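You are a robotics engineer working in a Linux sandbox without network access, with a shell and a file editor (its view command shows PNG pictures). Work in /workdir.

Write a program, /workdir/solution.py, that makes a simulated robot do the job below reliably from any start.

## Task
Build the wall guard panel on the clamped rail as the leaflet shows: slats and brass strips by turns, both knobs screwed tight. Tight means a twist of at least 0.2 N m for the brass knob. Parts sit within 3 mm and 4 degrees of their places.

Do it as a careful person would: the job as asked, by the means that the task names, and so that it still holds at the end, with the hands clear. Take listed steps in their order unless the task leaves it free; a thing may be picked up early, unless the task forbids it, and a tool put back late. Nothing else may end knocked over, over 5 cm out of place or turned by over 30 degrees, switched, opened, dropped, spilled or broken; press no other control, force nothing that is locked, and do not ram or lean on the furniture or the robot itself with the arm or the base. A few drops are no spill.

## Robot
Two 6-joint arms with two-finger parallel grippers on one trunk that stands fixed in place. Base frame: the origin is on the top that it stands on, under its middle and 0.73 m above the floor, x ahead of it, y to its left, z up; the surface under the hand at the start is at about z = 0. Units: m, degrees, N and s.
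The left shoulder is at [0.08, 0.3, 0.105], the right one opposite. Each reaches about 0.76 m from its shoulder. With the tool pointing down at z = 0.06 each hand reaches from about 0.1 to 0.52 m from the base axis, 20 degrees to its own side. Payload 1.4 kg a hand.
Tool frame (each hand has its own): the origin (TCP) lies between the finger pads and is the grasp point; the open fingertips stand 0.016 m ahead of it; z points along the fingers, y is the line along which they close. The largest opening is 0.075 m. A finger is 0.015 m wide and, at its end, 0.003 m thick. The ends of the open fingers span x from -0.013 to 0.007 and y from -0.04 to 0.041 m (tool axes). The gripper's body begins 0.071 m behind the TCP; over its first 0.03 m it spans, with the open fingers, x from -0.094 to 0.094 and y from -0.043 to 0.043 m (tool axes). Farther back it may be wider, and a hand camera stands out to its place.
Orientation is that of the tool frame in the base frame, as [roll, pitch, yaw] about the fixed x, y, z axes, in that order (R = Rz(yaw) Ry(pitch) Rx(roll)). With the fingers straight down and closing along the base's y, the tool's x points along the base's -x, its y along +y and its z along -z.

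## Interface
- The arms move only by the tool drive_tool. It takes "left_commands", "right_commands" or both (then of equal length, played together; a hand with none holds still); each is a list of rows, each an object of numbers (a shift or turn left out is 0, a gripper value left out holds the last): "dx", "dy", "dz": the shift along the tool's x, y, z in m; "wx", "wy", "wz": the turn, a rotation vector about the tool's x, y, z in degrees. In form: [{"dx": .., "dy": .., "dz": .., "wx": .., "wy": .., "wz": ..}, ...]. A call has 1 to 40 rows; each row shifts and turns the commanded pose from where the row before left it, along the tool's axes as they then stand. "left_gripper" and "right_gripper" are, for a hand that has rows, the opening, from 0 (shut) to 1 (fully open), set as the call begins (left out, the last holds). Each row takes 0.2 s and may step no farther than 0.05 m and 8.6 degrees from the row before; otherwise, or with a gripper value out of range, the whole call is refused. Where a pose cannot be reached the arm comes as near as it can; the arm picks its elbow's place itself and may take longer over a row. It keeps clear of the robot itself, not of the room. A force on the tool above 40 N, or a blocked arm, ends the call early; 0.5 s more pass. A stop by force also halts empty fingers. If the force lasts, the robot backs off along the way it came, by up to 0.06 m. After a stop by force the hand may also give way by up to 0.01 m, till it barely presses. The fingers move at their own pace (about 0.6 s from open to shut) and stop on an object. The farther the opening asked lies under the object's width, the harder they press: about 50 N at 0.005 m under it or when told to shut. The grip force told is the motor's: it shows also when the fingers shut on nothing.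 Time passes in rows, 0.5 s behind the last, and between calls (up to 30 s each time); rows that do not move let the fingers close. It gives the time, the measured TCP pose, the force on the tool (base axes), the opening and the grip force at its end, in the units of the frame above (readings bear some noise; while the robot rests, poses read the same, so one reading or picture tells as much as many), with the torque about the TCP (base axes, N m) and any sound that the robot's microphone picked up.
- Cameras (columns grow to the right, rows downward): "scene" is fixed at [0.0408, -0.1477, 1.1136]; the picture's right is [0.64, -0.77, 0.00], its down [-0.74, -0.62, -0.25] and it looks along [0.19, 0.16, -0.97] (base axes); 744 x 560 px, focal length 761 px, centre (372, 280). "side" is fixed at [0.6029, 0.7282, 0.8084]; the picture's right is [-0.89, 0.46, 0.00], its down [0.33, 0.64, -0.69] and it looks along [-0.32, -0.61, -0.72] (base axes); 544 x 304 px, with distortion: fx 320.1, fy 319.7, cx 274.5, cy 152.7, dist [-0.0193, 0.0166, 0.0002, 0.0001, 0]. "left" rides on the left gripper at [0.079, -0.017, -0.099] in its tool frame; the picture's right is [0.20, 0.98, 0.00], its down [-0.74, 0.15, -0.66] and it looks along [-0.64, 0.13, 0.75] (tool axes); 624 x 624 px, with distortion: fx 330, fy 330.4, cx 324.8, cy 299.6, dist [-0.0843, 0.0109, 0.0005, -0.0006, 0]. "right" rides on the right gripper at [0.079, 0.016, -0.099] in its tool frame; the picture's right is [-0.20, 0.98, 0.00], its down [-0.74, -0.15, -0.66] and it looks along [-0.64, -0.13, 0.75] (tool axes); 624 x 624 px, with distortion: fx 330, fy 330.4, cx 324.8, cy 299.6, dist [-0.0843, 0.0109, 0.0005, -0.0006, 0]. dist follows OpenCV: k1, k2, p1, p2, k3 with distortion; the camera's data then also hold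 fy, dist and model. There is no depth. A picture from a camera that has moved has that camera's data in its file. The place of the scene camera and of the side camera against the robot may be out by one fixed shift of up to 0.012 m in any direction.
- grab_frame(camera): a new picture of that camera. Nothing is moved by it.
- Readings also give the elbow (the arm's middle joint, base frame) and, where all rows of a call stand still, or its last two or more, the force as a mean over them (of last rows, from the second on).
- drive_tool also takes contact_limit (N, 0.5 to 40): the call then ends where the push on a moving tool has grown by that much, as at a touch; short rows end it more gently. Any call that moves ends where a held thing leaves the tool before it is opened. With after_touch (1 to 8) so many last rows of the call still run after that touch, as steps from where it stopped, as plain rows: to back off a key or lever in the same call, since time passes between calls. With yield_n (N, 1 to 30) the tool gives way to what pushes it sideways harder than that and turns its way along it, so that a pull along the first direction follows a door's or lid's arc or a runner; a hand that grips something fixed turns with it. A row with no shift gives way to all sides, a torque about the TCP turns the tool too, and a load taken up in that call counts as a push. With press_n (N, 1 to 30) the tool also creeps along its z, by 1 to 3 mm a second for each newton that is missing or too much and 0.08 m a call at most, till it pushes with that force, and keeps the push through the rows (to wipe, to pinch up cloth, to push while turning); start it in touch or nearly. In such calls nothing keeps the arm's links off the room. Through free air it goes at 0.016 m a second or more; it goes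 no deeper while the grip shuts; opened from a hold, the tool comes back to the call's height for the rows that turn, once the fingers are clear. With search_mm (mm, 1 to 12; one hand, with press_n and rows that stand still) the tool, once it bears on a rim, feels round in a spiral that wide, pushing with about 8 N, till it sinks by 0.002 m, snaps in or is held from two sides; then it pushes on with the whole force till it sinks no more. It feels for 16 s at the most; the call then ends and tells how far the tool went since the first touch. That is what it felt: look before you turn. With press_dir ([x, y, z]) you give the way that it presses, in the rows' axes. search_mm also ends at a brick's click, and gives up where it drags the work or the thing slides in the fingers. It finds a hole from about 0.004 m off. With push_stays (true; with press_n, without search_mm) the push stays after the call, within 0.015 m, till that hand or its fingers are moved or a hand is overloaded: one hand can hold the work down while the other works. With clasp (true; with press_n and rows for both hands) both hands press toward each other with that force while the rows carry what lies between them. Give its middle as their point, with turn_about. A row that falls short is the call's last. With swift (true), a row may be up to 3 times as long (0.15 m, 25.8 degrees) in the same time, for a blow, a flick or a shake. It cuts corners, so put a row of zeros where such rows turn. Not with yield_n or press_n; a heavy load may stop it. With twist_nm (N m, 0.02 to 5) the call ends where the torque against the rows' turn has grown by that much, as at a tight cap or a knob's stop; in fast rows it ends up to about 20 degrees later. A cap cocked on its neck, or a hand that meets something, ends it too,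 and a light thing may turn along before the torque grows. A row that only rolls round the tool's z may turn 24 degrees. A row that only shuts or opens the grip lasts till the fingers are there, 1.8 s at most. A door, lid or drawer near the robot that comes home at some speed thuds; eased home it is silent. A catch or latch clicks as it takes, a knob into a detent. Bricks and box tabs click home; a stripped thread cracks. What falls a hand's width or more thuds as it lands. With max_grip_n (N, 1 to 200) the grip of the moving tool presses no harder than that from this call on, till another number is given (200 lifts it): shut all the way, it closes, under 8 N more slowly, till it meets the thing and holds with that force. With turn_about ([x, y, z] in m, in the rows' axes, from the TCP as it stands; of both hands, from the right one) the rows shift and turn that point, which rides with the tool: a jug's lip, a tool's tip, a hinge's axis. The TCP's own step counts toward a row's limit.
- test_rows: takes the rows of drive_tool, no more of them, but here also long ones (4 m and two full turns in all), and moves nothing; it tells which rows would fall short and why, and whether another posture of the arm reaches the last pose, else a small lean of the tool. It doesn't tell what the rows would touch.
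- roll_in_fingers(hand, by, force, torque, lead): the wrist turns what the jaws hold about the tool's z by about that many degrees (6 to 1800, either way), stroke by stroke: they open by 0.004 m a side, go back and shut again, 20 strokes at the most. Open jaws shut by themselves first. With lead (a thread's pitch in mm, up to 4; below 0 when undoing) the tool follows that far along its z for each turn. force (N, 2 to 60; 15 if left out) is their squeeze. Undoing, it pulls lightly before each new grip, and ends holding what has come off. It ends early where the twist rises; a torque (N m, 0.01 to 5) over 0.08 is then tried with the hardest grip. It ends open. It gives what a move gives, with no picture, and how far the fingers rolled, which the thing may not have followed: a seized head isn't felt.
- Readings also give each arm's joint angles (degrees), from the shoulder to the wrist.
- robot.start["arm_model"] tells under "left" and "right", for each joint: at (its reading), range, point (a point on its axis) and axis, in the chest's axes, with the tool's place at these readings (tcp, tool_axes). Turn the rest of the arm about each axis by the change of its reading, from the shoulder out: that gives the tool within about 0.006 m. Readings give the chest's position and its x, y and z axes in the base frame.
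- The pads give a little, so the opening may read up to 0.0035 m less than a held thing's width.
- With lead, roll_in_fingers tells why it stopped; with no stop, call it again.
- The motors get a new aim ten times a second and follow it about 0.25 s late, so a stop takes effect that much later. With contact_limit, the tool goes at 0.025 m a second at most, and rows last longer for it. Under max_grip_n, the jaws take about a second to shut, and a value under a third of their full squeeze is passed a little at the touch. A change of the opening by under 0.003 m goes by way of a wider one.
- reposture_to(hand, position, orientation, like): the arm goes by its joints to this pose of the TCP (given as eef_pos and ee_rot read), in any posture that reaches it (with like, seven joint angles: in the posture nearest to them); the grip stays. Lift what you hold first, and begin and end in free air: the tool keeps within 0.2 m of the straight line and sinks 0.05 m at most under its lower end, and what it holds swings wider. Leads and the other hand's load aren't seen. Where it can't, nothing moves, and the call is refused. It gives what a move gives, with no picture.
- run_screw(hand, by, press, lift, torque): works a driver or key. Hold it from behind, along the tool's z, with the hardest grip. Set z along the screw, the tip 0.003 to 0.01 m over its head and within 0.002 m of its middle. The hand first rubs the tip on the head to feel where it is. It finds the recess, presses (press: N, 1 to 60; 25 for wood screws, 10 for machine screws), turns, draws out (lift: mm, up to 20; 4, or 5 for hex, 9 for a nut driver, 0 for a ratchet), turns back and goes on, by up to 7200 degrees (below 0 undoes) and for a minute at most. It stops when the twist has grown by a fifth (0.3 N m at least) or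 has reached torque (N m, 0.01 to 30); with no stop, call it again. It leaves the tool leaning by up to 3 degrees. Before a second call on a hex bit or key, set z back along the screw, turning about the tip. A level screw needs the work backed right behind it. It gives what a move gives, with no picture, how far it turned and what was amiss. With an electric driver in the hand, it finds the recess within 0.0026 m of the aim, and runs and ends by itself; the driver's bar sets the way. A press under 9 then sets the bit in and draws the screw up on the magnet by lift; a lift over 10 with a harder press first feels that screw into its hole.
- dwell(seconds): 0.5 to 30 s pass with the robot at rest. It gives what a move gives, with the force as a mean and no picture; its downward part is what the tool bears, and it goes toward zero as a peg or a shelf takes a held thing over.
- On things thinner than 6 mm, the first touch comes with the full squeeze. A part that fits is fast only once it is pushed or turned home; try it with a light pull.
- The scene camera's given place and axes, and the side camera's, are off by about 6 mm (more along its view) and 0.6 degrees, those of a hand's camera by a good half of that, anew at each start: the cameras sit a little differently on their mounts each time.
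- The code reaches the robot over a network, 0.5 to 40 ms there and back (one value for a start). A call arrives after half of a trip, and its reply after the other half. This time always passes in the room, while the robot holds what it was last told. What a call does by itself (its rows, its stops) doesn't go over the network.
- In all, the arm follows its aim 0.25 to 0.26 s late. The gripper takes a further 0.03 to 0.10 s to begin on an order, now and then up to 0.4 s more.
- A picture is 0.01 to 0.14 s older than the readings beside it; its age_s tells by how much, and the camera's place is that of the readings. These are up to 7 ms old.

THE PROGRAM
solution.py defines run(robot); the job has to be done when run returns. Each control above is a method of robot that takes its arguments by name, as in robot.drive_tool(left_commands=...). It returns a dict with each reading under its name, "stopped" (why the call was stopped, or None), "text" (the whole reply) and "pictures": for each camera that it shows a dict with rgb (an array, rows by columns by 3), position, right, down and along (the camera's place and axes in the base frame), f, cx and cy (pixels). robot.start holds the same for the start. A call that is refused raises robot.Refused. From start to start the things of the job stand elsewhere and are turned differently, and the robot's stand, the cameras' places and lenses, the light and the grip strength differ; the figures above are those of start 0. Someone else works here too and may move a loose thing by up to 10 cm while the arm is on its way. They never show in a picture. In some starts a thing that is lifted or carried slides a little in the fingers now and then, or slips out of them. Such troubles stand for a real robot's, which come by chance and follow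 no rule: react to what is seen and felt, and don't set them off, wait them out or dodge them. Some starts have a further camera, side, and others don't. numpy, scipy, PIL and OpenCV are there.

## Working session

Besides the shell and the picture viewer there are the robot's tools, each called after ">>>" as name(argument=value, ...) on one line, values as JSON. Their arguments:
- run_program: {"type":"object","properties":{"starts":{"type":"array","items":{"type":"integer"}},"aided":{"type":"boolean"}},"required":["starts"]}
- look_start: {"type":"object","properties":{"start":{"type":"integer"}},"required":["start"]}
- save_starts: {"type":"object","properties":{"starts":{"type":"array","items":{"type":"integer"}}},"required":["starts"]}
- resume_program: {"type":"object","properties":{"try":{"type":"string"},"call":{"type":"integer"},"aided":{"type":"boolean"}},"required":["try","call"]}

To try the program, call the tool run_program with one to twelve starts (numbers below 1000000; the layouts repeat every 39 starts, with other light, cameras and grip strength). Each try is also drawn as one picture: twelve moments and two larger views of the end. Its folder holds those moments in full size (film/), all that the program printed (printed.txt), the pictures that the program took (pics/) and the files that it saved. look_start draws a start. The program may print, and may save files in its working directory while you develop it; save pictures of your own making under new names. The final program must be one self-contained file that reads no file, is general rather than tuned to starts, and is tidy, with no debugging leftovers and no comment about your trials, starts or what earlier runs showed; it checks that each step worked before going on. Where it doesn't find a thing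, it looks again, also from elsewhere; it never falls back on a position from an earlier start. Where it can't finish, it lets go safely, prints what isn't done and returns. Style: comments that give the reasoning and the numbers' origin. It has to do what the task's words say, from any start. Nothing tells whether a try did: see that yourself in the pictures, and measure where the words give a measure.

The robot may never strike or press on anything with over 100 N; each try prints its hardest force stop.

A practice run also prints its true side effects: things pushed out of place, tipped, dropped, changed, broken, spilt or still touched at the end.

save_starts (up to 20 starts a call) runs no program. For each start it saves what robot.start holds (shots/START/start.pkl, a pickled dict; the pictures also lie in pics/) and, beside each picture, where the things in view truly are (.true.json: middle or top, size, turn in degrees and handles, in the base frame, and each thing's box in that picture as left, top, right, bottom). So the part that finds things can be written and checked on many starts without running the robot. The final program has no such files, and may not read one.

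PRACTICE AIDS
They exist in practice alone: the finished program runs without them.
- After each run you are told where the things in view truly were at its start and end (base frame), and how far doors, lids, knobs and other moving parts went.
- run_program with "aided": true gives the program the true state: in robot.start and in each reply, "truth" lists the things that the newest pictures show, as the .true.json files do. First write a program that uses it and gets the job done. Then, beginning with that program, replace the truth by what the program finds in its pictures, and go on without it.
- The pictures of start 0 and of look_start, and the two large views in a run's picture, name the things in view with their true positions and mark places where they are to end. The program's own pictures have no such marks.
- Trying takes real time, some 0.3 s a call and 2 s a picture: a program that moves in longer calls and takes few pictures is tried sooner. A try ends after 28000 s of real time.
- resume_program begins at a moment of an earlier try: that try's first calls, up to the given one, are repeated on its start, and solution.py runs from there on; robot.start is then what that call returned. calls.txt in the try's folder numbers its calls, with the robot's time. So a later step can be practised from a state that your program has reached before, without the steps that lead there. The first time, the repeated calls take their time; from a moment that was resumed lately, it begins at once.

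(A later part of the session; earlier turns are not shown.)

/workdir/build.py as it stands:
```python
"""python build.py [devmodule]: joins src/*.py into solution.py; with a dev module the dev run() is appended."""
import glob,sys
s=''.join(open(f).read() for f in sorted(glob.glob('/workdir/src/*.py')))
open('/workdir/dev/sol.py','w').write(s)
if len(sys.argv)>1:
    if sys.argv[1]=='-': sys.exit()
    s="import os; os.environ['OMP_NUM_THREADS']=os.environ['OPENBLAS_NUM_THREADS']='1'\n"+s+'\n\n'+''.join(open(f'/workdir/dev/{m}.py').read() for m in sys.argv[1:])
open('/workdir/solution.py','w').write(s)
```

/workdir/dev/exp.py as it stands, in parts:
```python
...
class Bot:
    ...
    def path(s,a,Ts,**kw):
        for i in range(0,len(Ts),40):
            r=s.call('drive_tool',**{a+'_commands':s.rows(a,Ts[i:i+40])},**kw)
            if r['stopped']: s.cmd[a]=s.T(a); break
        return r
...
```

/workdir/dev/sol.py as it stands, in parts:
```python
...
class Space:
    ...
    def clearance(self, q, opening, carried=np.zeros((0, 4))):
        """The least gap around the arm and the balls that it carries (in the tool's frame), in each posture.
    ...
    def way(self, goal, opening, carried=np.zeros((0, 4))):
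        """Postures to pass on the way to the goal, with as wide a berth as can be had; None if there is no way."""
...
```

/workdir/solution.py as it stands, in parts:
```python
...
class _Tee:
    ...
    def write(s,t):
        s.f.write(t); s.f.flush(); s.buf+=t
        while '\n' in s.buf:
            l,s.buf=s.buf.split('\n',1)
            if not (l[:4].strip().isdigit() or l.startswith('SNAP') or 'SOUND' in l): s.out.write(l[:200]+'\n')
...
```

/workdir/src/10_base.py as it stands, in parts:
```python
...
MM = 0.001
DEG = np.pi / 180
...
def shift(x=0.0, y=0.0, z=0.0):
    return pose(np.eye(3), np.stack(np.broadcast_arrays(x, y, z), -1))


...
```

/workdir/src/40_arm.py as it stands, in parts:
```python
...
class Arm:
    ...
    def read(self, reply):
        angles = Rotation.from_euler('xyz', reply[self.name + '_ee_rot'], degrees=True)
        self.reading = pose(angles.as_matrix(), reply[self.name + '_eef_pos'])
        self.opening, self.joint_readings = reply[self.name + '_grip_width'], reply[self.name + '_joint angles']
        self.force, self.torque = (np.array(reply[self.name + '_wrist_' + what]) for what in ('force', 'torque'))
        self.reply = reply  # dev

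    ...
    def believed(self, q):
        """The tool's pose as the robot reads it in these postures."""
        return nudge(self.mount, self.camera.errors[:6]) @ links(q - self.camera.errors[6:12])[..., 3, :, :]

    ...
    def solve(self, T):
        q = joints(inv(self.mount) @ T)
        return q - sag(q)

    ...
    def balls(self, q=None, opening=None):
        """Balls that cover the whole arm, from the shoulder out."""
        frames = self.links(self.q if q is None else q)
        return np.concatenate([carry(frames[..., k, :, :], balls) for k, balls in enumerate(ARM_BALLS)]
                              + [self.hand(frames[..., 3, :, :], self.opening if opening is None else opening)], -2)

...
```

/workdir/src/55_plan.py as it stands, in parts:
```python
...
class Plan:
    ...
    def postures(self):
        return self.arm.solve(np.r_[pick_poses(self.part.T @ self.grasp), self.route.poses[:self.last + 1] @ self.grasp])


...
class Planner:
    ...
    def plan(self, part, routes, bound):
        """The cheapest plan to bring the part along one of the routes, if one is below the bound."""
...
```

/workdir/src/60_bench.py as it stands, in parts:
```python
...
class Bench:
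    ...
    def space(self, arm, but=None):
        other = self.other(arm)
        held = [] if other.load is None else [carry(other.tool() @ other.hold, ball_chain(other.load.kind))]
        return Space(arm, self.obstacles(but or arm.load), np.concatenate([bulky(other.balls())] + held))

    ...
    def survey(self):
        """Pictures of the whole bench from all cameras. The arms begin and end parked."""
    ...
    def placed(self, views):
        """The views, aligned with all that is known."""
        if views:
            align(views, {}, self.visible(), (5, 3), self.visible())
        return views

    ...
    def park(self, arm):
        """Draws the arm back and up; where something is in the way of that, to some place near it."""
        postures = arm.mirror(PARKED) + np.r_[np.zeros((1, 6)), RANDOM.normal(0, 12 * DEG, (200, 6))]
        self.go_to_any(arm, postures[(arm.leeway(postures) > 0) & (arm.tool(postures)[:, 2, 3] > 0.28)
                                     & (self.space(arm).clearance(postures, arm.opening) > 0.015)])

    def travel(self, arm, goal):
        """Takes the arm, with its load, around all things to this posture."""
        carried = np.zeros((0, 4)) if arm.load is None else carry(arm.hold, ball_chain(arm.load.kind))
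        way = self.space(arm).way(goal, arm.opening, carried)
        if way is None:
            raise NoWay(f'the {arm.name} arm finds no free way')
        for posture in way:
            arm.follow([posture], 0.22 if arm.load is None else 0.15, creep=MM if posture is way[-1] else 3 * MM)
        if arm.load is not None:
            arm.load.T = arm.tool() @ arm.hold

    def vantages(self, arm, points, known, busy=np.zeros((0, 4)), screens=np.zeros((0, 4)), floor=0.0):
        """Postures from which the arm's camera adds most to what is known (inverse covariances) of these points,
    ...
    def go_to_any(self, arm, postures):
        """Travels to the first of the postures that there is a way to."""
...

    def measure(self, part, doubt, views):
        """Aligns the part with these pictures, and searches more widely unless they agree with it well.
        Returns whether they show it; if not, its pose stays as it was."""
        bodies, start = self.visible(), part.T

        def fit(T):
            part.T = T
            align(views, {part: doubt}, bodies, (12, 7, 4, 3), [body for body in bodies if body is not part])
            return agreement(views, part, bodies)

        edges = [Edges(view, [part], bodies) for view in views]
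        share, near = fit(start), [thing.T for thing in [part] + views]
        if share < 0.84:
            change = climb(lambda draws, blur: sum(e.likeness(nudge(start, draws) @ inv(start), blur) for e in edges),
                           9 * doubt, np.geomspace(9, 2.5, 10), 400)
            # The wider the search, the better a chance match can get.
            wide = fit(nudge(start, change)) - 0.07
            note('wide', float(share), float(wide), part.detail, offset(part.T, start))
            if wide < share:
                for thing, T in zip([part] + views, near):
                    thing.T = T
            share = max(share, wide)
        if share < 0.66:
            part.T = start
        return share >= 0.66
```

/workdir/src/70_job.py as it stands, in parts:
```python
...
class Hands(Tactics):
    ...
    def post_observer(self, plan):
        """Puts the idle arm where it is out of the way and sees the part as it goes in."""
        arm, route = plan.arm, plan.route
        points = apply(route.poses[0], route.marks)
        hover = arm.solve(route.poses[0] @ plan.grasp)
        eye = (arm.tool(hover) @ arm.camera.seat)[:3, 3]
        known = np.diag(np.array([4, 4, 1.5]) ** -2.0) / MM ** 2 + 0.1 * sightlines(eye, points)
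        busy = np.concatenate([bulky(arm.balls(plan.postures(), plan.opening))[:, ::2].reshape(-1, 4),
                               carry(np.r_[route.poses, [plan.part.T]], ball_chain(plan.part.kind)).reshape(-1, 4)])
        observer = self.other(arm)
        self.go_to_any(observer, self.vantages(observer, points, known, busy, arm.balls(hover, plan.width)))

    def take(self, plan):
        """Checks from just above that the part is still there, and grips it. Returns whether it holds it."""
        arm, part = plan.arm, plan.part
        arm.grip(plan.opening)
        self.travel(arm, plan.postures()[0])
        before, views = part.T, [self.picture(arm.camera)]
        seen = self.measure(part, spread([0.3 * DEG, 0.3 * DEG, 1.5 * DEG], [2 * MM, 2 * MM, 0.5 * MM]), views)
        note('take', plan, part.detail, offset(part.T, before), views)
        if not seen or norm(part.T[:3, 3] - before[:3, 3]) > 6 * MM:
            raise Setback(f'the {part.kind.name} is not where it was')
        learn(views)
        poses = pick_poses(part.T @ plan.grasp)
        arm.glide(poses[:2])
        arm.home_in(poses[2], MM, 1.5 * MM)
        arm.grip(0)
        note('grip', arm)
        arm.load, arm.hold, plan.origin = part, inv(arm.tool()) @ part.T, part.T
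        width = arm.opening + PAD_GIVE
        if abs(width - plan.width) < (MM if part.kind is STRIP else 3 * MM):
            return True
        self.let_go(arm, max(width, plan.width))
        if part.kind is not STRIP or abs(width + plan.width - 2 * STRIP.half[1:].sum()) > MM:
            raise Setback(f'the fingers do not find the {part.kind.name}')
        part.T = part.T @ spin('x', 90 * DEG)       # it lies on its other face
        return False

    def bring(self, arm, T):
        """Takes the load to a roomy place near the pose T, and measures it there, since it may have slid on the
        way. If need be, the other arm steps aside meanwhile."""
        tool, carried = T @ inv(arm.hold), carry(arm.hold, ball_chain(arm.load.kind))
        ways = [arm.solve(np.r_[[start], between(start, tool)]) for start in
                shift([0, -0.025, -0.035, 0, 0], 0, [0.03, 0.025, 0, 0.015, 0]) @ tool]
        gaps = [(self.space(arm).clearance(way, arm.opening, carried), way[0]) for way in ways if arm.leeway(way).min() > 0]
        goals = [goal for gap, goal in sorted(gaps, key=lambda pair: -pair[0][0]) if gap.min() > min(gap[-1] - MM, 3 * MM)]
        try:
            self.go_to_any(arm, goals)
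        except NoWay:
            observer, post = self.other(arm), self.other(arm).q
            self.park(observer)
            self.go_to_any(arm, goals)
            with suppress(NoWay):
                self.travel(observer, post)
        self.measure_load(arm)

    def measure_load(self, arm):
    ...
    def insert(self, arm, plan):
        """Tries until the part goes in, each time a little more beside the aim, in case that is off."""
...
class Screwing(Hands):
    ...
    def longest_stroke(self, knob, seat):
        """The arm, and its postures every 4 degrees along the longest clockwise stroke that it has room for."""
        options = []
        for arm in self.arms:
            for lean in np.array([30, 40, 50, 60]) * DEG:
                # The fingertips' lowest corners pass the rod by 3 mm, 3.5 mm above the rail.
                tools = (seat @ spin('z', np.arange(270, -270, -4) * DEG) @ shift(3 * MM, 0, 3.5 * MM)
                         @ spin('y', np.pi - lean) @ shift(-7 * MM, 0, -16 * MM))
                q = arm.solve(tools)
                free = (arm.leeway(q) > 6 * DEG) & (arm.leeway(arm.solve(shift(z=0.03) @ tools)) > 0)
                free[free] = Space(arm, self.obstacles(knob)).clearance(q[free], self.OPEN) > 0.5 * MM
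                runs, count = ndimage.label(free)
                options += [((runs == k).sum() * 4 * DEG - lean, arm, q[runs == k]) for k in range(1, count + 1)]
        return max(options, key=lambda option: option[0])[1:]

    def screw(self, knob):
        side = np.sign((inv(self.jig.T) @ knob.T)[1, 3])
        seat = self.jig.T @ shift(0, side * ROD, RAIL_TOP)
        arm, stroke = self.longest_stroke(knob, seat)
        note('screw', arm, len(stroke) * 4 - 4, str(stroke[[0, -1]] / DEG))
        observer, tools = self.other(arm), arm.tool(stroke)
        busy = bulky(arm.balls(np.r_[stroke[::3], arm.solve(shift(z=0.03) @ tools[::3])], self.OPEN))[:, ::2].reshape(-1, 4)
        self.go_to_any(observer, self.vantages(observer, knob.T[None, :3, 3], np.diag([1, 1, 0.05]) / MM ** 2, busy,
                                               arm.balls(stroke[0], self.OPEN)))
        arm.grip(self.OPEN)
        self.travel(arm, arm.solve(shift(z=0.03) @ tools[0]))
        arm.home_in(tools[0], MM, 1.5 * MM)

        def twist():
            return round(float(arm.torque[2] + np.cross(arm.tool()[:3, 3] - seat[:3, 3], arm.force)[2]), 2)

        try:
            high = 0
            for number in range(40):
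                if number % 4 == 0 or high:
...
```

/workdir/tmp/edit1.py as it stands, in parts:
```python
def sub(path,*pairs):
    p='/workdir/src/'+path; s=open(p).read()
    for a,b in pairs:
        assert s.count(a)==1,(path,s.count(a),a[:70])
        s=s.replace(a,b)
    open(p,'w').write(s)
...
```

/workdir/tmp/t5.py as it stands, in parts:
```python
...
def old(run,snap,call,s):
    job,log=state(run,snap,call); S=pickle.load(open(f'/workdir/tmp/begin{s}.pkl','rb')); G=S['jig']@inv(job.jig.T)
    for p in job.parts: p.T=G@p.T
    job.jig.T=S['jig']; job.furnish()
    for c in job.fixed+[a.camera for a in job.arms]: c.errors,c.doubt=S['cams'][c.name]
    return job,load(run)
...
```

```bash
cd /workdir && cat tmp/t5.py; cat dev/lab.py | head -80; cat tmp/edit1.py
```

```text
import sys; sys.path.insert(0,'/workdir/dev'); sys.path.insert(0,'/workdir/tmp')
from lab import *
np.set_printoptions(precision=1,suppress=True,linewidth=220)
sol.note=lambda t,*a:print('   ',t,*[x/[DEG,DEG,DEG,MM,MM,MM] if isinstance(x,np.ndarray) and x.shape==(6,) else x for x in a if not isinstance(x,(list,Arm))])
def old(run,snap,call,s):
    job,log=state(run,snap,call); S=pickle.load(open(f'/workdir/tmp/begin{s}.pkl','rb')); G=S['jig']@inv(job.jig.T)
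    for p in job.parts: p.T=G@p.T
    job.jig.T=S['jig']; job.furnish()
    for c in job.fixed+[a.camera for a in job.arms]: c.errors,c.doubt=S['cams'][c.name]
    return job,load(run)
job,log=old('019_start38',max(int(f.split('snap')[1][:-4]) for f in glob.glob('/workdir/runs/019_start38/snap*') if int(f.split('snap')[1][:-4])<96),93,38)
g=[i for i in range(96) if log[i][1].get('left_gripper',1)==0 or log[i][1].get('right_gripper',1)==0][-1]; a=job.arms['right_gripper' in log[g][1]]
a.read(log[g][2]); a.load=min(job.loose(STILE),key=lambda p:norm(p.T[:3,3]-a.tool()[:3,3])); a.hold=inv(a.tool())@a.load.T; a.read(log[93][2])
class R:
    def grab_frame(camera): return {'pictures':{camera:rgb([log[i][2]['pictures'][camera] for i in (94,95,96) if camera in log[i][2]['pictures']][0])}}
job.robot=R; job.measure_load(a)
job,log=old('019_start17',544,548,17)
for a in job.arms:
    a.follow=lambda w,*k,**kw:setattr(a,'reading',a.believed(w[-1])); t=time.process_time()
    print(a.q/DEG,job.space(a).clearance(a.q,a.opening),a.leeway(a.q[None])/DEG)
    try: job.park(a)
    except NoWay as e: print(e)
    print(time.process_time()-t)
from p1 import setup
for s in (24,7):
    J=setup(s)
    for arm in J.arms: arm.reading=arm.believed(arm.mirror(PARKED))
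    def carry_out(p):
        a=p.arm; t=time.process_time(); a.reading=a.believed(p.postures()[4]); a.load=p.part; a.hold=inv(p.grasp); a.opening=p.width; W=[a.q]
        def follow(w,*k,**kw): W.append(w[-1]); a.reading=a.believed(w[-1])
        a.follow=follow; J.measure_load=lambda a:None
        try: J.bring(a,p.route.poses[0])
        except NoWay as e: print(e)
        P=a.tool(np.concatenate([np.linspace(x,y,10) for x,y in zip(W,W[1:]+W[-1:])]))[:,:3,3]
        print(p.part.kind.name,describe(p),len(W)-1,'len',round(norm(np.diff(P,axis=0)).sum()/MM),'lo',P.min(0)/MM,'hi',P.max(0)/MM,f't{time.process_time()-t:.1f}',flush=True)
        a.load=None; a.reading=a.believed(a.mirror(PARKED)); p.part.T=p.route.poses[-1]; p.part.staged=True
    J.carry_out=carry_out; J.screw=J.look_again=lambda *a:None
    while step:=J.next_step(): J.advance(*step)
import os; os.environ['OMP_NUM_THREADS']=os.environ['OPENBLAS_NUM_THREADS']='1'
import sys; sys.path.insert(0,'/workdir/dev')
from sol import *
import sol,pickle,glob,json,time
cv2.setNumThreads(1)
np.set_printoptions(precision=2,suppress=True,linewidth=200)
FX={int(k):v for k,v in json.load(open('/workdir/dev/fx.json')).items()}
def load(run):
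    run=glob.glob('/workdir/runs/'+run)[0]
    log=pickle.load(open(run+'/log.pkl','rb')); fs=sorted(glob.glob(run+'/pics/*.png'),key=lambda f:int(os.path.basename(f).split('_')[0]))
    for c,p in log[0][2]['pictures'].items(): p['file']=run+f'/pics/000_{c}.png'
    fs=[f for f in fs if '/000_' not in f]
    for n,kw,r in log[1:]:
        for c,p in r.get('pictures',{}).items(): p['file']=fs.pop(0); assert c in p['file']
    return log
def rgb(p): p=dict(p); p['rgb']=np.ascontiguousarray(cv2.imread(p['file'])[...,::-1]); return p
def truth(start):
    T={}
    for f in sorted(glob.glob(f'/workdir/shots/{start%39}/pics/*.true.json')):
        for t in json.load(open(f))['things']: T[(t['name'],tuple(t['centre']))]=t
    return list(T.values())
KINDS={'grooved stile':STILE,'teak slat':SLAT,'brass strip':STRIP,'top rail':RAIL,'brass knob':KNOB}
def tbodies(start):
    return [Body(KINDS[t['name']],shift(*t['centre'])@spin('z',t['yaw']*DEG)@spin('x',t['tilt']*DEG if t['tilt']==90 else 0)) for t in truth(start) if t['name'] in KINDS and (t['tilt']<30 or t['tilt']==90)]
def show(v,bodies=(),balls=None,k=1.5,world=None):
    im=cv2.resize((255*(v.rgb[...,::-1]/255.)**0.65).astype('u1'),None,fx=k,fy=k,interpolation=cv2.INTER_CUBIC)
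    if len(bodies):
        e=Edges(v,list(bodies),world or list(bodies)); pl,w=e.candidates(3); ok=(w*np.exp(-.5*pl**2)).max(1)>.1
        for p,o in zip(e.pixels,ok): cv2.circle(im,tuple(int(a) for a in((p+.5)*k-.5)*8),8,(0,255,0) if o else (255,0,255),-1,cv2.LINE_AA,3)
    if balls is not None:
        m=cv2.resize((v.robot_depth<9).astype('u1'),None,fx=4*k,fy=4*k,interpolation=cv2.INTER_NEAREST)
        cv2.drawContours(im,cv2.findContours(m,cv2.RETR_LIST,cv2.CHAIN_APPROX_NONE)[0],-1,(0,255,255),1)
    return im
def sheet(ims,cols,f='/workdir/tmp/a.png'):
    h=max(i.shape[0] for i in ims);w=max(i.shape[1] for i in ims); ims=[np.pad(i,((0,h-i.shape[0]),(0,w-i.shape[1]),(0,0))) for i in ims]
    ims+=[0*ims[0]]*(-len(ims)%cols); cv2.imwrite(f,np.vstack([np.hstack(ims[i:i+cols]) for i in range(0,len(ims),cols)]))
def survey_views(run):
    log=load(run)
    class R: start=log[0][2]
    arms={n:Arm(R,n) for n in('left','right')}; cams={n:a.camera for n,a in arms.items()}
    for c,p in R.start['pictures'].items(): cams.setdefault(c,Camera(c,p))
    V=[]
    for n,kw,r in log[1:]:
        if 'time' in r:
            for a in arms.values(): a.read(r)
        for c,p in r.get('pictures',{}).items():
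            v=View(cams[c],rgb(p)); v.state={n:(a.q,a.opening) for n,a in arms.items()}; V.append(v)
    def rehide():
        for v in V:
            for n,a in arms.items(): a.q,a.opening=v.state[n]
            v.hide(np.concatenate([a.balls()[slice(ARM_COUNT,-10) if n==v.camera.name else slice(None)] for n,a in arms.items()]+[MAST_BALLS]))
    rehide()
    return arms,V,rehide
def calibrated(s):
    arms,V,rehide=survey_views(f'007_start{s}'); V=V[:24]
    Ts,J,err=pickle.load(open(f'/workdir/tmp/cal{s}.pkl','rb'))
    for v,T in zip(V,Ts): v.camera.errors=err[v.camera.name]; v.predict(); v.T=T
    rehide(); return arms,V,Body(JIG,J),rehide
def zoom(v,P,bodies,world=None,r=60,k=4,gam=.65):
    c=v.pixel(apply(inv(v.T),np.array([P]))[0]).round().astype(int); M=np.array([[k,0,-(c[0]-r)*k+(k-1)/2],[0,k,-(c[1]-r)*k+(k-1)/2]],float)
    im=cv2.warpAffine((255*(v.rgb[...,::-1]/255.)**gam).astype('u1'),M,(2*r*k,2*r*k),flags=cv2.INTER_CUBIC)
    if len(bodies):
        e=Edges(v,list(bodies),world or list(bodies),spacing=3)
        for p in e.pixels: cv2.circle(im,tuple(int(a) for a in (M@[*p,1])*8),7,(255,0,0),-1,cv2.LINE_AA,3)
    return im
def nearest(V,P,n):
    d=[norm(v.T[:3,3]-P)/v.focal[0] if v.shows(apply(inv(v.T),np.array([P])+[[0,0,0],[.01,0,0],[0,.01,0],[-.01,-.01,0]]))[1].all() else 9 for v in V]
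    return [V[i] for i in np.argsort(d)[:n]]
def world(s):
    """arms (uncalibrated), jig, room, parts of layout s from the truth"""
    st=pickle.load(open(f'/workdir/shots/{s}/start.pkl','rb'))
    class R: start=st
    arms=[Arm(R,n) for n in('left','right')]; jig=Body(JIG,shift(*FX[s]))
    room=[Body(TABLE,jig.T),Body(ROOM,jig.T),Body(LEAFLET,jig.T@shift(.115)@spin('y',35*DEG))]
    f=f'/workdir/tmp/parts{s}.pkl'
    if os.path.exists(f):
        G=shift(*FX[s])@inv(pickle.load(open(f'/workdir/tmp/cal{s}.pkl','rb'))[1]); K={k.name:k for k in KIT}
        P=[Body(K[n],G@T) for n,T in pickle.load(open(f,'rb'))]; B=tbodies(s)
        P=[next((b for b in B if b.kind is p.kind and norm(b.T[:3,3]-p.T[:3,3])<.01),p) if p.kind is not STILE else p for p in P]
    else: P=tbodies(s)
def sub(path,*pairs):
    p='/workdir/src/'+path; s=open(p).read()
    for a,b in pairs:
        assert s.count(a)==1,(path,s.count(a),a[:70])
        s=s.replace(a,b)
    open(p,'w').write(s)
def cut(path,start,end,new):
    """replaces from start up to (not including) end"""
    p='/workdir/src/'+path; s=open(p).read()
    assert s.count(start)==1,(path,s.count(start),start[:70]); i=s.index(start); j=s.index(end,i+1) if end else len(s)
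    open(p,'w').write(s[:i]+new+s[j:])
```

```bash
cd /workdir && cat > tmp/e20.py <<'EOF'
import sys; sys.path.insert(0,'/workdir/tmp')
from edit1 import *
sub('60_bench.py',
("""        for arm in self.arms:
            self.park(arm)
        views = self.placed(self.survey())
""","""        self.park_both()
        views = self.placed(self.survey())
"""),
("""    def travel(self, arm, goal):
""","""    def park_both(self):
        """The first arm may have to wait until the second is out of its way."""
        for arm in self.arms + self.arms[:1]:
            with suppress(NoWay):
                self.park(arm)

    def travel(self, arm, goal):
"""),
("""    def measure(self, part, doubt, views):
""","""    def go_past_other(self, arm, postures):
        \"\"\"The same; if need be, the other arm steps aside meanwhile.\"\"\"
        try:
            self.go_to_any(arm, postures)
        except NoWay:
            other, post = self.other(arm), self.other(arm).q
            self.park(other)
            self.go_to_any(arm, postures)
            if self.space(other).clearance(post, other.opening) > 0.01:
                with suppress(NoWay):
                    self.travel(other, post)

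    def measure(self, part, doubt, views):
"""))
sub('70_job.py',
("""        self.go_to_any(observer, self.vantages(observer, points, known, busy, arm.balls(hover, plan.width)))
""","""        self.go_past_other(observer, self.vantages(observer, points, known, busy, arm.balls(hover, plan.width)))
"""),
("""        self.travel(arm, plan.postures()[0])
""","""        self.go_past_other(arm, plan.postures()[:1])
"""),
("""        \"\"\"Takes the load to a roomy place near the pose T, and measures it there, since it may have slid on the
        way. If need be, the other arm steps aside meanwhile.\"\"\"
""","""        \"\"\"Takes the load to a roomy place near the pose T, and measures it there, since it may have slid on the way.\"\"\"
"""),
("""        try:
            self.go_to_any(arm, goals)
        except NoWay:
            observer, post = self.other(arm), self.other(arm).q
            self.park(observer)
            self.go_to_any(arm, goals)
            with suppress(NoWay):
                self.travel(observer, post)
""","""        self.go_past_other(arm, goals)
"""),
("""        self.go_to_any(observer, self.vantages(observer, knob.T[None, :3, 3], np.diag([1, 1, 0.05]) / MM ** 2, busy,
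                                               arm.balls(stroke[0], self.OPEN)))
""","""        self.go_past_other(observer, self.vantages(observer, knob.T[None, :3, 3], np.diag([1, 1, 0.05]) / MM ** 2, busy,
                                                   arm.balls(stroke[0], self.OPEN)))
"""),
("""        self.travel(arm, arm.solve(shift(z=0.03) @ tools[0]))
""","""        self.go_past_other(arm, arm.solve(shift(z=0.03) @ tools[:1]))
"""))
EOF
python tmp/e20.py && python build.py - && cat > tmp/t6.py <<'EOF'
import sys; sys.path.insert(0,'/workdir/dev'); sys.path.insert(0,'/workdir/tmp')
from lab import *
sol.note=lambda *a:None
src=open('/workdir/tmp/t5.py').read(); exec(src[src.index('def old'):src.index("job,log=old('019_start38'")])
job,log=old('019_start17',544,548,17)
for a in job.arms: a.follow=(lambda a:lambda w,*k,**kw:setattr(a,'reading',a.believed(w[-1])))(a)
t=time.process_time(); job.park_both(); print([a.q/DEG for a in job.arms],time.process_time()-t)
EOF
python tmp/t6.py; sed -n 150,307p src/55_plan.py
```

```text
class Planner:
    """What it costs one arm to handle one kind of part. Grasps are given by their numbers. Costs that come
    from the joints are quick to work out, those from the gaps around the arm are slow."""

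    SPARES = np.array([8, 4]) * MM      # how far each open finger stands off the part

    def __init__(self, space, part):
        self.space, self.arm, self.kind, self.grasps = space, space.arm, part.kind, GRASPS[part.kind]
        # A grasp that went wrong, and those like it, are tried again only for want of others.
        self.costs = self.grasps.costs + sum(4 * np.exp(-(norm(offset(self.grasps.poses, grasp)[:, :3]) / (25 * DEG)) ** 2)
                                             for arm, grasp in part.mishaps if arm is self.arm)
        self.firm = np.nonzero(np.isfinite(self.costs))[0]
        self.corners = np.r_[HAND_BALLS[[0, 4, 5, 9]], self.arm.hand(np.eye(4), 0)[-1:]]
        self.on_table = self.firm[self.above_table(rests(part)[:, None] @ self.grasps.poses[self.firm]).any(0)]

    def strain(self, tools):
        """Cost of passing these poses near a joint's end, where little is left for corrections."""
        room = self.arm.leeway(self.arm.solve(tools)).min(-1)
        return np.where(room > 2.5 * DEG, 2 * np.maximum(1 - room / (12 * DEG), 0) ** 2, np.inf)

    def above_table(self, tools):
        """Whether the hand comes from above or from the side, and keeps off the table."""
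        outer = np.r_[self.corners + [0, 0, 0, 3 * MM], FINGER_BALLS[FINGER_BALLS[:, 2] > 0] * [1, 0, 1, 1]]
        heights = tools[..., 2, :3] @ outer[:, :3].T + tools[..., 2, 3:] - outer[:, 3]
        return (tools[..., 2, 2] < 0.1) & (heights > NARROWEST).all(-1)

    def pick_strain(self, T, some):
        """Strain of taking the part from T, or of setting it down there."""
        tools = T @ self.grasps.poses[some]
        possible = self.above_table(tools)
        possible[possible] = self.arm.leeway(self.arm.solve(tools[possible])) > 0
        costs = np.full(possible.shape, np.inf)
        costs[possible] = self.strain(pick_poses(tools[possible]))
        return costs

    def pick_squeeze(self, T, some):
        """Cost of the gaps there, for each of the spares."""
        q, widths = self.arm.solve(pick_poses(T @ self.grasps.poses[some])), self.grasps.widths[some, None]
        return np.stack([0.7 * k + squeeze(self.space.clearance(q, widths + 2 * spare).min(1))
                         for k, spare in enumerate(self.SPARES)], 1)

    def route_strain(self, routes, some):
        """Strain along each of the routes (rows), as far as the hand has to go."""
        costs = np.full((len(routes), len(some)), np.inf)
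        loose = [body for body in self.space.bodies if body.kind in KIT and not body.built]
        for row, route in zip(costs, routes):
            if gaps_around(carry(route.poses, ball_chain(self.kind)), loose).min() > 0:
                near = np.nonzero(self.arm.leeway(self.arm.solve(route.poses[0] @ self.grasps.poses[some])) > 0)[0]
                tools = route.poses[:len(route.poses) - route.slack + 1] @ self.grasps.poses[some[near], None]
                clear = gaps_around(carry(tools, self.corners), self.space.bodies).min((1, 2), initial=1) > 4 * MM
                row[near[clear]] = self.strain(tools[clear])
        return costs

    def route_squeeze(self, routes, some):
        """Cost of the gaps and of the part's slide, for each place to let go at; one route for each grasp."""
        poses = np.array([route.poses for route in routes])
        q = self.arm.solve(poses @ self.grasps.poses[some, None])
        gaps = np.where(self.arm.leeway(q) > 2.5 * DEG, self.space.clearance(q, self.grasps.widths[some, None] + 3 * MM), 0)
        slides = poses[..., 2, 3] - poses[:, -1:, 2, 3]
        return (squeeze(np.minimum.accumulate(gaps, 1)) + 100 * slides)[:, -routes[0].slack:]

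    def plan(self, part, routes, bound):
        """The cheapest plan to bring the part along one of the routes, if one is below the bound."""
        taking = self.costs[self.firm] + self.pick_strain(part.T, self.firm)
        usable, best = self.firm[taking < bound], None
        quick = taking[taking < bound] + self.route_strain(routes, usable)
        order = np.argsort(quick, None)[:3000]
        picking = np.full((len(usable), len(self.SPARES)), np.nan)
        # From the cheapest on, until the rest cannot win.
        for first in range(0, len(order), 50):
            numbers, some = np.unravel_index(order[first:first + 50], quick.shape)
            if quick[numbers[0], some[0]] >= bound:
                break
            new = np.unique(some[np.isnan(picking[some, 0])])
            picking[new] = self.pick_squeeze(part.T, usable[new])
            costs = quick[numbers, some] + picking[some].min(1)
            costs, some, numbers = (a[costs < bound] for a in (costs, some, numbers))
            if len(costs):
                totals = costs[:, None] + self.route_squeeze([routes[k] for k in numbers], usable[some])
                if totals.min() < bound:
                    bound, (i, j) = totals.min(), np.unravel_index(totals.argmin(), totals.shape)
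                    route = routes[numbers[i]]
                    best = Plan(bound, self.arm, part, usable[some[i]], self.SPARES[picking[some[i]].argmin()],
                                route, len(route.poses) - route.slack + j)
        return best

    def assort(self, some, costs):
        """(self, grasps, costs) for a few hundred of the usable grasps: the best from each direction in turn."""
        some, costs = some[np.isfinite(costs)], costs[np.isfinite(costs)]
        direction = self.grasps.directions[some]
        order = np.lexsort([costs + RANDOM.exponential(0.3, len(some)), direction])
        rank = np.arange(len(order)) - np.searchsorted(direction[order], direction[order])
        chosen = order[np.argsort(rank, kind='stable')[:400]]
        return self, some[chosen], costs[chosen]

    def takers(self, T):
        """Grasps that take the part from T and can set it down on the table."""
        some = self.on_table
        costs = self.costs[some] + self.pick_strain(T, some)
        for few in batches(np.nonzero(np.isfinite(costs))[0]):
            costs[few] += self.pick_squeeze(T, some[few]).min(1)
        return self.assort(some, costs)

    def placers(self, routes):
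        """Grasps that can take the part from the table, and bring it along one of the routes."""
        some = self.on_table
        costs = self.grasps.costs[some] + self.route_strain(routes, some)
        numbers, costs = costs.argmin(0), costs.min(0)
        for few in batches(np.nonzero(np.isfinite(costs))[0]):
            costs[few] += self.route_squeeze([routes[k] for k in numbers[few]], some[few]).min(1)
        return self.assort(some, costs)

    def holders(self):
        """Grasps that can take the part from the table."""
        return self.assort(self.on_table, self.grasps.costs[self.on_table])


def rests(part):
    """The ways in which the part can rest on the table. A knob is laid on its side only to turn it over."""
    on_side = list(spin('y', 90 * DEG) @ spin('z', np.arange(4) * 90 * DEG))
    turns = {STILE: HALF_TURNS[:2] + on_side, RAIL: HALF_TURNS[:2], KNOB: on_side if part.T[2, 2] < -0.7 else HALF_TURNS[:1]}
    return np.array([shift(z=-apply(turn, part.kind.box_corners[0])[:, 2].min()) @ turn
                     for turn in turns.get(part.kind, spin('x', np.arange(4) * 90 * DEG))])


def free_places(space, part, jig):
    """Poses in which the part can rest on the bare table, well apart from everything."""
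    x, y, turn = RANDOM.uniform([0.1, jig.T[1, 3] - 0.42, 0], [jig.T[0, 3] + 0.1, jig.T[1, 3] + 0.42, 2 * np.pi], (40000, 3)).T
    poses = shift(x, y) @ spin('z', turn) @ RANDOM.choice(rests(part), len(x))
    others = [body for body in space.bodies if body.kind is not TABLE]
    gaps = gaps_around(carry(poses, ball_chain(part.kind)), others + STANDS + [MAST]).min(1)
    return poses[gaps > 0.012][:1500]


def staging_plan(part, jig, takers, placers, bound):
    """The cheapest plan to set the part down at a place from which it can be taken better. Takers and placers
    are, for either leg, (planner, grasps, costs) of each arm; the plan's cost is that of both legs."""
    places = free_places(placers[0][0].space, part, jig)
    legs = [[(planner, some, costs + np.concatenate([planner.pick_strain(few[:, None], some) for few in batches(places)]))
             for planner, some, costs in leg] for leg in (takers, placers)]
    quick, best = sum(np.min([costs.min(1, initial=np.inf) for _, _, costs in leg], 0) for leg in legs), None
    for k in np.argsort(quick)[:150]:
        if quick[k] >= bound:
            break
        winners = []
        for leg in legs:
            options = [(np.inf, None, None)]
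            for planner, some, costs in leg:
                top = np.argsort(costs[k])[:min(12, np.isfinite(costs[k]).sum())]
                options += zip(costs[k, top] + planner.pick_squeeze(places[k], some[top]).min(1), [planner] * 12, some[top])
            winners.append(min(options, key=lambda option: option[0]))
        (first, planner, index), (second, _, _) = winners
        if first + second < bound:
            bound, spare = first + second, planner.SPARES[planner.pick_squeeze(part.T, [index]).argmin()]
            best = Plan(bound, planner.arm, part, index, spare, Route(shift(z=[0.04, 0.005, 0]) @ places[k], builds=False), 2)
    return best  File "/workdir/tmp/e20.py", line 11
    ""","""    def park_both(self):
        ^^^^^^^^^^^^^^^^^^^^^^^^^^^
SyntaxError: invalid syntax. Perhaps you forgot a comma?
python3.13: can't open file '/workdir/tmp/t6.py': [Errno 2] No such file or directory
```

```bash
cd /workdir && python - <<'EOF'
s=open('tmp/e20.py').read()
s=s.replace('''        """The first arm may have to wait until the second is out of its way."""''','''        \\"\\"\\"The first arm may have to wait until the second is out of its way.\\"\\"\\"''')
open('tmp/e20.py','w').write(s)
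EOF
python tmp/e20.py && python build.py - && cat > tmp/t6.py <<'EOF'
import sys; sys.path.insert(0,'/workdir/dev'); sys.path.insert(0,'/workdir/tmp')
from lab import *
sol.note=lambda *a:None
src=open('/workdir/tmp/t5.py').read(); exec(src[src.index('def old'):src.index("job,log=old('019_start38'")])
job,log=old('019_start17',544,548,17)
for a in job.arms: a.follow=(lambda a:lambda w,*k,**kw:setattr(a,'reading',a.believed(w[-1])))(a)
t=time.process_time(); job.park_both(); print([a.q/DEG for a in job.arms],time.process_time()-t)
EOF
python tmp/t6.py; sed -i 's/^MODES=.*/MODES={}; MODE="short"; LIMIT=2/' dev/x2.py; python build.py rec note x2; python -m pyflakes solution.py 2>/dev/null | head
```

```text
[array([  0., -36.,  92.,  76.,   0.,   0.]), array([ -0., -36.,  92.,  76.,  -0.,  -0.])] 13.808707103
```

>>> run_program(starts=[0,1,5,14,21,27])

```text
start 0: the program ran to its end; ended at 1155 s after 511 calls; force stops 0; side effects: none; picture: runs/020_start0/film.png
truly, at the start (base frame, m): grooved stile middle [0.315, 0.181, 0.076], turned -32.0 degrees; grooved stile middle [0.43, 0.036, 0.076], turned 71.0 degrees; teak slat middle [0.406, 0.432, 0.009], turned -162.0 degrees; brass strip middle [0.328, -0.148, 0.006], turned -1.0 degrees; teak slat middle [0.355, 0.352, 0.015], turned 0.0 degrees; brass strip middle [0.355, -0.208, 0.012], turned 0.0 degrees; teak slat middle [0.355, 0.315, 0.015], turned 0.0 degrees; brass strip middle [0.355, -0.245, 0.012], turned 0.0 degrees; teak slat middle [0.413, 0.279, 0.015], turned -2.0 degrees; brass strip middle [0.355, -0.282, 0.012], turned 0.0 degrees; teak slat middle [0.355, 0.241, 0.015], turned 0.0 degrees; brass strip middle [0.371, -0.351, 0.005], turned 5.0 degrees; top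 rail middle [0.148, 0.12, 0.009], turned -85.0 degrees; brass knob middle [0.323, 0.109, 0.012], turned 119.0 degrees; brass knob middle [0.315, -0.077, 0.01], turned -34.0 degrees; plate nut middle [0.375, 0.515, 0.01], turned 90.0 degrees
truly, at the end (base frame, m): grooved stile middle [0.375, 0.16, 0.1], turned -90.0 degrees; grooved stile middle [0.375, -0.09, 0.1], turned 90.0 degrees; teak slat middle [0.406, 0.432, 0.009], turned -162.0 degrees; brass strip middle [0.328, -0.148, 0.006], turned -1.0 degrees; teak slat middle [0.355, 0.352, 0.015], turned 0.0 degrees; brass strip middle [0.355, -0.208, 0.012], turned 0.0 degrees; teak slat middle [0.355, 0.315, 0.015], turned 0.0 degrees; brass strip middle [0.355, -0.245, 0.012], turned 0.0 degrees; teak slat middle [0.413, 0.279, 0.015], turned -2.0 degrees; brass strip middle [0.355, -0.282, 0.012], turned 0.0 degrees; teak slat middle [0.355, 0.241, 0.015], turned 0.0 degrees; brass strip middle [0.371, -0.351, 0.005], turned 5.0 degrees; top rail middle [0.375, 0.036, 0.185], turned -90.0 degrees; brass knob middle [0.305, 0.062, 0.01], turned 135.0 degrees; brass knob middle [0.375, -0.093, 0.203], turned 41.0 degrees; leaflet middle [0.591, -0.003, 0.133], turned -90.0 degrees
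Setback: the knob is not where it was
   at 218
 [ 49.1  13.2  75.4  78.2  49.   73.6]]
DONE
END 511 1155.4 139 115 340 MB

start 1: the program ran to its end; ended at 1199 s after 540 calls; force stops 0; side effects: none; picture: runs/020_start1/film.png
truly, at the start (base frame, m): grooved stile middle [0.382, -0.025, 0.076], turned 171.0 degrees; grooved stile middle [0.211, -0.321, 0.076], turned 94.0 degrees; teak slat middle [0.484, 0.418, 0.009], turned -178.0 degrees; brass strip middle [0.318, -0.196, 0.005], turned 6.0 degrees; teak slat middle [0.405, 0.302, 0.015], turned 0.0 degrees; brass strip middle [0.391, -0.257, 0.012], turned 0.0 degrees; teak slat middle [0.405, 0.265, 0.015], turned 0.0 degrees; brass strip middle [0.412, -0.296, 0.012], turned 0.0 degrees; teak slat middle [0.405, 0.228, 0.015], turned 0.0 degrees; brass strip middle [0.405, -0.332, 0.012], turned 0.0 degrees; teak slat middle [0.411, 0.158, 0.009], turned 9.0 degrees; brass strip middle [0.504, -0.4, 0.006], turned 163.0 degrees; top rail middle [0.151, -0.013, 0.009], turned -103.0 degrees; brass knob middle [0.285, 0.002, 0.014], turned -17.0 degrees; brass knob middle [0.306, -0.045, 0.016], turned 88.0 degrees; plate nut middle [0.425, 0.465, 0.01], turned 90.0 degrees
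truly, at the end (base frame, m): grooved stile middle [0.425, -0.14, 0.1], turned 90.0 degrees; grooved stile middle [0.425, 0.109, 0.1], turned -90.0 degrees; teak slat middle [0.484, 0.418, 0.009], turned -178.0 degrees; brass strip middle [0.318, -0.196, 0.005], turned 6.0 degrees; teak slat middle [0.405, 0.302, 0.015], turned 0.0 degrees; brass strip middle [0.391, -0.257, 0.012], turned 0.0 degrees; teak slat middle [0.405, 0.265, 0.015], turned 0.0 degrees; brass strip middle [0.412, -0.296, 0.012], turned 0.0 degrees; teak slat middle [0.405, 0.228, 0.015], turned 0.0 degrees; brass strip middle [0.405, -0.332, 0.012], turned 0.0 degrees; teak slat middle [0.411, 0.158, 0.009], turned 9.0 degrees; brass strip middle [0.504, -0.4, 0.006], turned 163.0 degrees; top rail middle [0.425, -0.014, 0.185], turned -90.0 degrees; brass knob middle [0.425, 0.113, 0.203], turned 133.0 degrees; brass knob middle [0.306, -0.045, 0.016], turned 88.0 degrees; leaflet middle [0.668, 0.002, 0.133], turned -87.0 degrees
Setback: something holds the left arm back
   at 144
 [-12.8  20.4  66.1  78.2  48.5  70.7]]
DONE
END 540 1199.5 148 99 295 MB

start 5: the program ran to its end; ended at 1107 s after 502 calls; force stops 0; side effects: none; picture: runs/020_start5/film.png
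truly, at the start (base frame, m): grooved stile middle [0.306, 0.07, 0.082], turned -40.0 degrees; grooved stile middle [0.319, -0.069, 0.082], turned 54.0 degrees; teak slat middle [0.333, 0.375, 0.009], turned -20.0 degrees; brass strip middle [0.391, -0.184, 0.005], turned -7.0 degrees; teak slat middle [0.405, 0.302, 0.015], turned 0.0 degrees; brass strip middle [0.405, -0.258, 0.012], turned 0.0 degrees; teak slat middle [0.405, 0.265, 0.015], turned 0.0 degrees; brass strip middle [0.405, -0.295, 0.012], turned 0.0 degrees; teak slat middle [0.405, 0.228, 0.015], turned 0.0 degrees; brass strip middle [0.468, -0.426, 0.006], turned -168.0 degrees; teak slat middle [0.382, 0.161, 0.009], turned 4.0 degrees; brass strip middle [0.405, -0.369, 0.012], turned 0.0 degrees; top rail middle [0.145, -0.018, 0.009], turned -73.0 degrees; brass knob middle [0.326, 0.006, 0.016], turned -13.0 degrees; brass knob middle [0.373, -0.025, 0.01], turned -7.0 degrees; plate nut middle [0.425, 0.465, 0.01], turned 90.0 degrees
truly, at the end (base frame, m): grooved stile middle [0.425, 0.11, 0.1], turned -90.0 degrees; grooved stile middle [0.425, -0.14, 0.1], turned 90.0 degrees; teak slat middle [0.333, 0.375, 0.009], turned -20.0 degrees; brass strip middle [0.201, -0.045, 0.005], turned 102.0 degrees; teak slat middle [0.405, 0.302, 0.015], turned 0.0 degrees; brass strip middle [0.405, -0.258, 0.012], turned 0.0 degrees; teak slat middle [0.405, 0.265, 0.015], turned 0.0 degrees; brass strip middle [0.405, -0.295, 0.012], turned 0.0 degrees; teak slat middle [0.405, 0.228, 0.015], turned 0.0 degrees; brass strip middle [0.468, -0.426, 0.006], turned -168.0 degrees; teak slat middle [0.382, 0.161, 0.009], turned 4.0 degrees; brass strip middle [0.405, -0.369, 0.012], turned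 0.0 degrees; top rail middle [0.424, -0.016, 0.185], turned -90.0 degrees; brass knob middle [0.326, 0.006, 0.016], turned -13.0 degrees; brass knob middle [0.425, 0.113, 0.203], turned -9.0 degrees; leaflet middle [0.656, 0.059, 0.133], turned -96.0 degrees
 [-12.8  20.4  66.1  78.   48.5  70.5]]
DONE
END 502 1107.3 127 103 331 MB

start 14: the program ran to its end; ended at 949 s after 471 calls; force stops 0; side effects: none; picture: runs/020_start14/film.png
truly, at the start (base frame, m): grooved stile middle [0.266, -0.002, 0.076], turned 170.0 degrees; grooved stile middle [0.395, 0.002, 0.076], turned -81.0 degrees; teak slat middle [0.422, 0.452, 0.009], turned -179.0 degrees; brass strip middle [0.305, -0.171, 0.012], turned 0.0 degrees; teak slat middle [0.305, 0.352, 0.015], turned 0.0 degrees; brass strip middle [0.305, -0.208, 0.012], turned 0.0 degrees; teak slat middle [0.305, 0.315, 0.015], turned 0.0 degrees; brass strip middle [0.305, -0.245, 0.012], turned 0.0 degrees; teak slat middle [0.298, 0.278, 0.015], turned 1.0 degrees; brass strip middle [0.367, -0.364, 0.006], turned -5.0 degrees; teak slat middle [0.29, 0.241, 0.015], turned 1.0 degrees; brass strip middle [0.305, -0.319, 0.012], turned 0.0 degrees; top rail middle [0.082, 0.088, 0.009], turned 88.0 degrees; brass knob middle [0.261, 0.057, 0.01], turned 91.0 degrees; brass knob middle [0.2, -0.032, 0.016], turned -135.0 degrees; leaflet middle [0.542, 0.158, 0.133], turned -92.0 degrees
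truly, at the end (base frame, m): grooved stile middle [0.325, -0.09, 0.1], turned 90.0 degrees; grooved stile middle [0.325, 0.16, 0.1], turned -90.0 degrees; teak slat middle [0.422, 0.452, 0.009], turned -179.0 degrees; brass strip middle [0.305, -0.171, 0.012], turned 0.0 degrees; teak slat middle [0.305, 0.352, 0.015], turned 0.0 degrees; brass strip middle [0.305, -0.208, 0.012], turned 0.0 degrees; teak slat middle [0.305, 0.315, 0.015], turned 0.0 degrees; brass strip middle [0.305, -0.245, 0.012], turned 0.0 degrees; teak slat middle [0.298, 0.278, 0.015], turned 1.0 degrees; brass strip middle [0.367, -0.364, 0.006], turned -5.0 degrees; teak slat middle [0.29, 0.241, 0.015], turned 1.0 degrees; brass strip middle [0.305, -0.319, 0.012], turned 0.0 degrees; top rail middle [0.326, 0.035, 0.185], turned 90.0 degrees; brass knob middle [0.261, 0.057, 0.01], turned 91.0 degrees; brass knob middle [0.325, 0.163, 0.203], turned -145.0 degrees; leaflet middle [0.542, 0.158, 0.133], turned -92.0 degrees
 [-20.   -0.9  85.1  80.   26.3  58.5]]
   STOP 335 stopped in row 8 (left hand): the held thing left the tool; the commanded pose is now the measured one
Setback: the left arm was stopped: stopped in row 8 (left hand): the held thing left the tool; the commanded pose is now the measured one
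   at 337
 [-20.   -0.9  85.1  80.   26.3  58.5]]
   STOP 402 stopped in row 14 (left hand): the held thing left the tool; the commanded pose is now the measured one
Setback: the left arm was stopped: stopped in row 14 (left hand): the held thing left the tool; the commanded pose is now the measured one
   at 404
 [-20.   -0.9  85.1  80.   26.3  58.5]]
   STOP 469 stopped in row 8 (left hand): the held thing left the tool; the commanded pose is now the measured one
Setback: the left arm was stopped: stopped in row 8 (left hand): the held thing left the tool; the commanded pose is now the measured one
   at 471
END 471 948.6 154 111 315 MB

start 21: the program ran to its end; ended at 1479 s after 652 calls; force stops 0; side effects: none; picture: runs/020_start21/film.png
truly, at the start (base frame, m): grooved stile middle [0.278, -0.02, 0.038], turned 98.0 degrees; grooved stile middle [0.137, 0.023, 0.076], turned 144.0 degrees; teak slat middle [0.405, 0.389, 0.015], turned 0.0 degrees; brass strip middle [0.405, -0.171, 0.012], turned 0.0 degrees; teak slat middle [0.303, 0.439, 0.009], turned 170.0 degrees; brass strip middle [0.405, -0.208, 0.012], turned 0.0 degrees; teak slat middle [0.405, 0.315, 0.015], turned 0.0 degrees; brass strip middle [0.405, -0.245, 0.012], turned 0.0 degrees; teak slat middle [0.384, 0.277, 0.015], turned 0.0 degrees; brass strip middle [0.471, -0.378, 0.006], turned 174.0 degrees; teak slat middle [0.405, 0.241, 0.015], turned 0.0 degrees; brass strip middle [0.421, -0.326, 0.012], turned 7.0 degrees; top rail middle [0.239, 0.031, 0.009], turned -89.0 degrees; brass knob middle [0.306, 0.062, 0.016], turned 121.0 degrees; plate nut middle [0.425, 0.515, 0.01], turned 90.0 degrees; plate nut middle [0.345, 0.515, 0.01], turned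 90.0 degrees
truly, at the end (base frame, m): grooved stile middle [0.425, -0.09, 0.1], turned 90.0 degrees; grooved stile middle [0.425, 0.16, 0.1], turned -90.0 degrees; teak slat middle [0.405, 0.389, 0.015], turned 0.0 degrees; brass strip middle [0.405, -0.171, 0.012], turned 0.0 degrees; teak slat middle [0.303, 0.439, 0.009], turned 170.0 degrees; brass strip middle [0.405, -0.208, 0.012], turned 0.0 degrees; teak slat middle [0.405, 0.315, 0.015], turned 0.0 degrees; brass strip middle [0.405, -0.245, 0.012], turned 0.0 degrees; teak slat middle [0.384, 0.277, 0.015], turned 0.0 degrees; brass strip middle [0.471, -0.378, 0.006], turned 174.0 degrees; teak slat middle [0.405, 0.241, 0.015], turned 0.0 degrees; brass strip middle [0.421, -0.326, 0.012], turned 7.0 degrees; top rail middle [0.425, 0.034, 0.185], turned -90.0 degrees; brass knob middle [0.425, -0.093, 0.203], turned 75.0 degrees; brass knob middle [0.303, -0.011, 0.016], turned -20.0 degrees; leaflet middle [0.642, 0.083, 0.133], turned -92.0 degrees
 [ 43.   19.7  67.4  72.8  47.2  64.4]]
DONE
END 652 1478.6 200 179 310 MB

start 27: the program ran to its end; ended at 1131 s after 536 calls; force stops 0; side effects: none; picture: runs/020_start27/film.png
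truly, at the start (base frame, m): grooved stile middle [0.508, 0.027, 0.076], turned -76.0 degrees; grooved stile middle [0.228, -0.105, 0.076], turned 113.0 degrees; teak slat middle [0.391, 0.428, 0.005], turned -7.0 degrees; brass strip middle [0.386, -0.146, 0.006], turned 4.0 degrees; teak slat middle [0.388, 0.353, 0.015], turned 0.0 degrees; brass strip middle [0.405, -0.208, 0.012], turned 0.0 degrees; teak slat middle [0.377, 0.297, 0.015], turned -1.0 degrees; brass strip middle [0.405, -0.245, 0.012], turned 0.0 degrees; teak slat middle [0.42, 0.196, 0.009], turned 171.0 degrees; brass strip middle [0.414, -0.3, 0.012], turned 1.0 degrees; teak slat middle [0.405, 0.241, 0.015], turned 0.0 degrees; brass strip middle [0.326, -0.37, 0.006], turned -159.0 degrees; top rail middle [0.153, -0.013, 0.009], turned -91.0 degrees; brass knob middle [0.245, 0.084, 0.01], turned 75.0 degrees; brass knob middle [0.286, -0.031, 0.014], turned 79.0 degrees; plate nut middle [0.425, 0.515, 0.01], turned 90.0 degrees
truly, at the end (base frame, m): grooved stile middle [0.425, 0.159, 0.1], turned -90.0 degrees; grooved stile middle [0.425, -0.089, 0.1], turned 90.0 degrees; teak slat middle [0.391, 0.428, 0.005], turned -7.0 degrees; brass strip middle [0.386, -0.146, 0.006], turned 4.0 degrees; teak slat middle [0.388, 0.353, 0.015], turned 0.0 degrees; brass strip middle [0.405, -0.208, 0.012], turned 0.0 degrees; teak slat middle [0.377, 0.297, 0.015], turned -1.0 degrees; brass strip middle [0.405, -0.245, 0.012], turned 0.0 degrees; teak slat middle [0.42, 0.196, 0.009], turned 171.0 degrees; brass strip middle [0.414, -0.3, 0.012], turned 1.0 degrees; teak slat middle [0.405, 0.241, 0.015], turned 0.0 degrees; brass strip middle [0.326, -0.37, 0.006], turned -159.0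 degrees; top rail middle [0.424, 0.035, 0.185], turned -90.0 degrees; brass knob middle [0.245, 0.084, 0.01], turned 75.0 degrees; brass knob middle [0.425, 0.163, 0.203], turned -116.0 degrees; leaflet middle [0.662, -0.01, 0.133], turned -87.0 degrees
 [-10.4  15.7  68.8  77.   36.6  61.6]]
   STOP 391 stopped in row 12 (left hand): the held thing left the tool; the commanded pose is now the measured one
Setback: the left arm was stopped: stopped in row 12 (left hand): the held thing left the tool; the commanded pose is now the measured one
   at 393
 [-10.4  15.7  68.8  77.   36.6  61.6]]
   STOP 458 stopped in row 11 (left hand): the held thing left the tool; the commanded pose is now the measured one
Setback: the left arm was stopped: stopped in row 11 (left hand): the held thing left the tool; the commanded pose is now the measured one
   at 460
 [-10.4  15.7  68.8  77.   36.6  61.6]]
   STOP 534 stopped in row 10 (left hand): the held thing left the tool; the commanded pose is now the measured one
Setback: the left arm was stopped: stopped in row 10 (left hand): the held thing left the tool; the commanded pose is now the measured one
   at 536
END 536 1130.6 168 117 297 MB
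```

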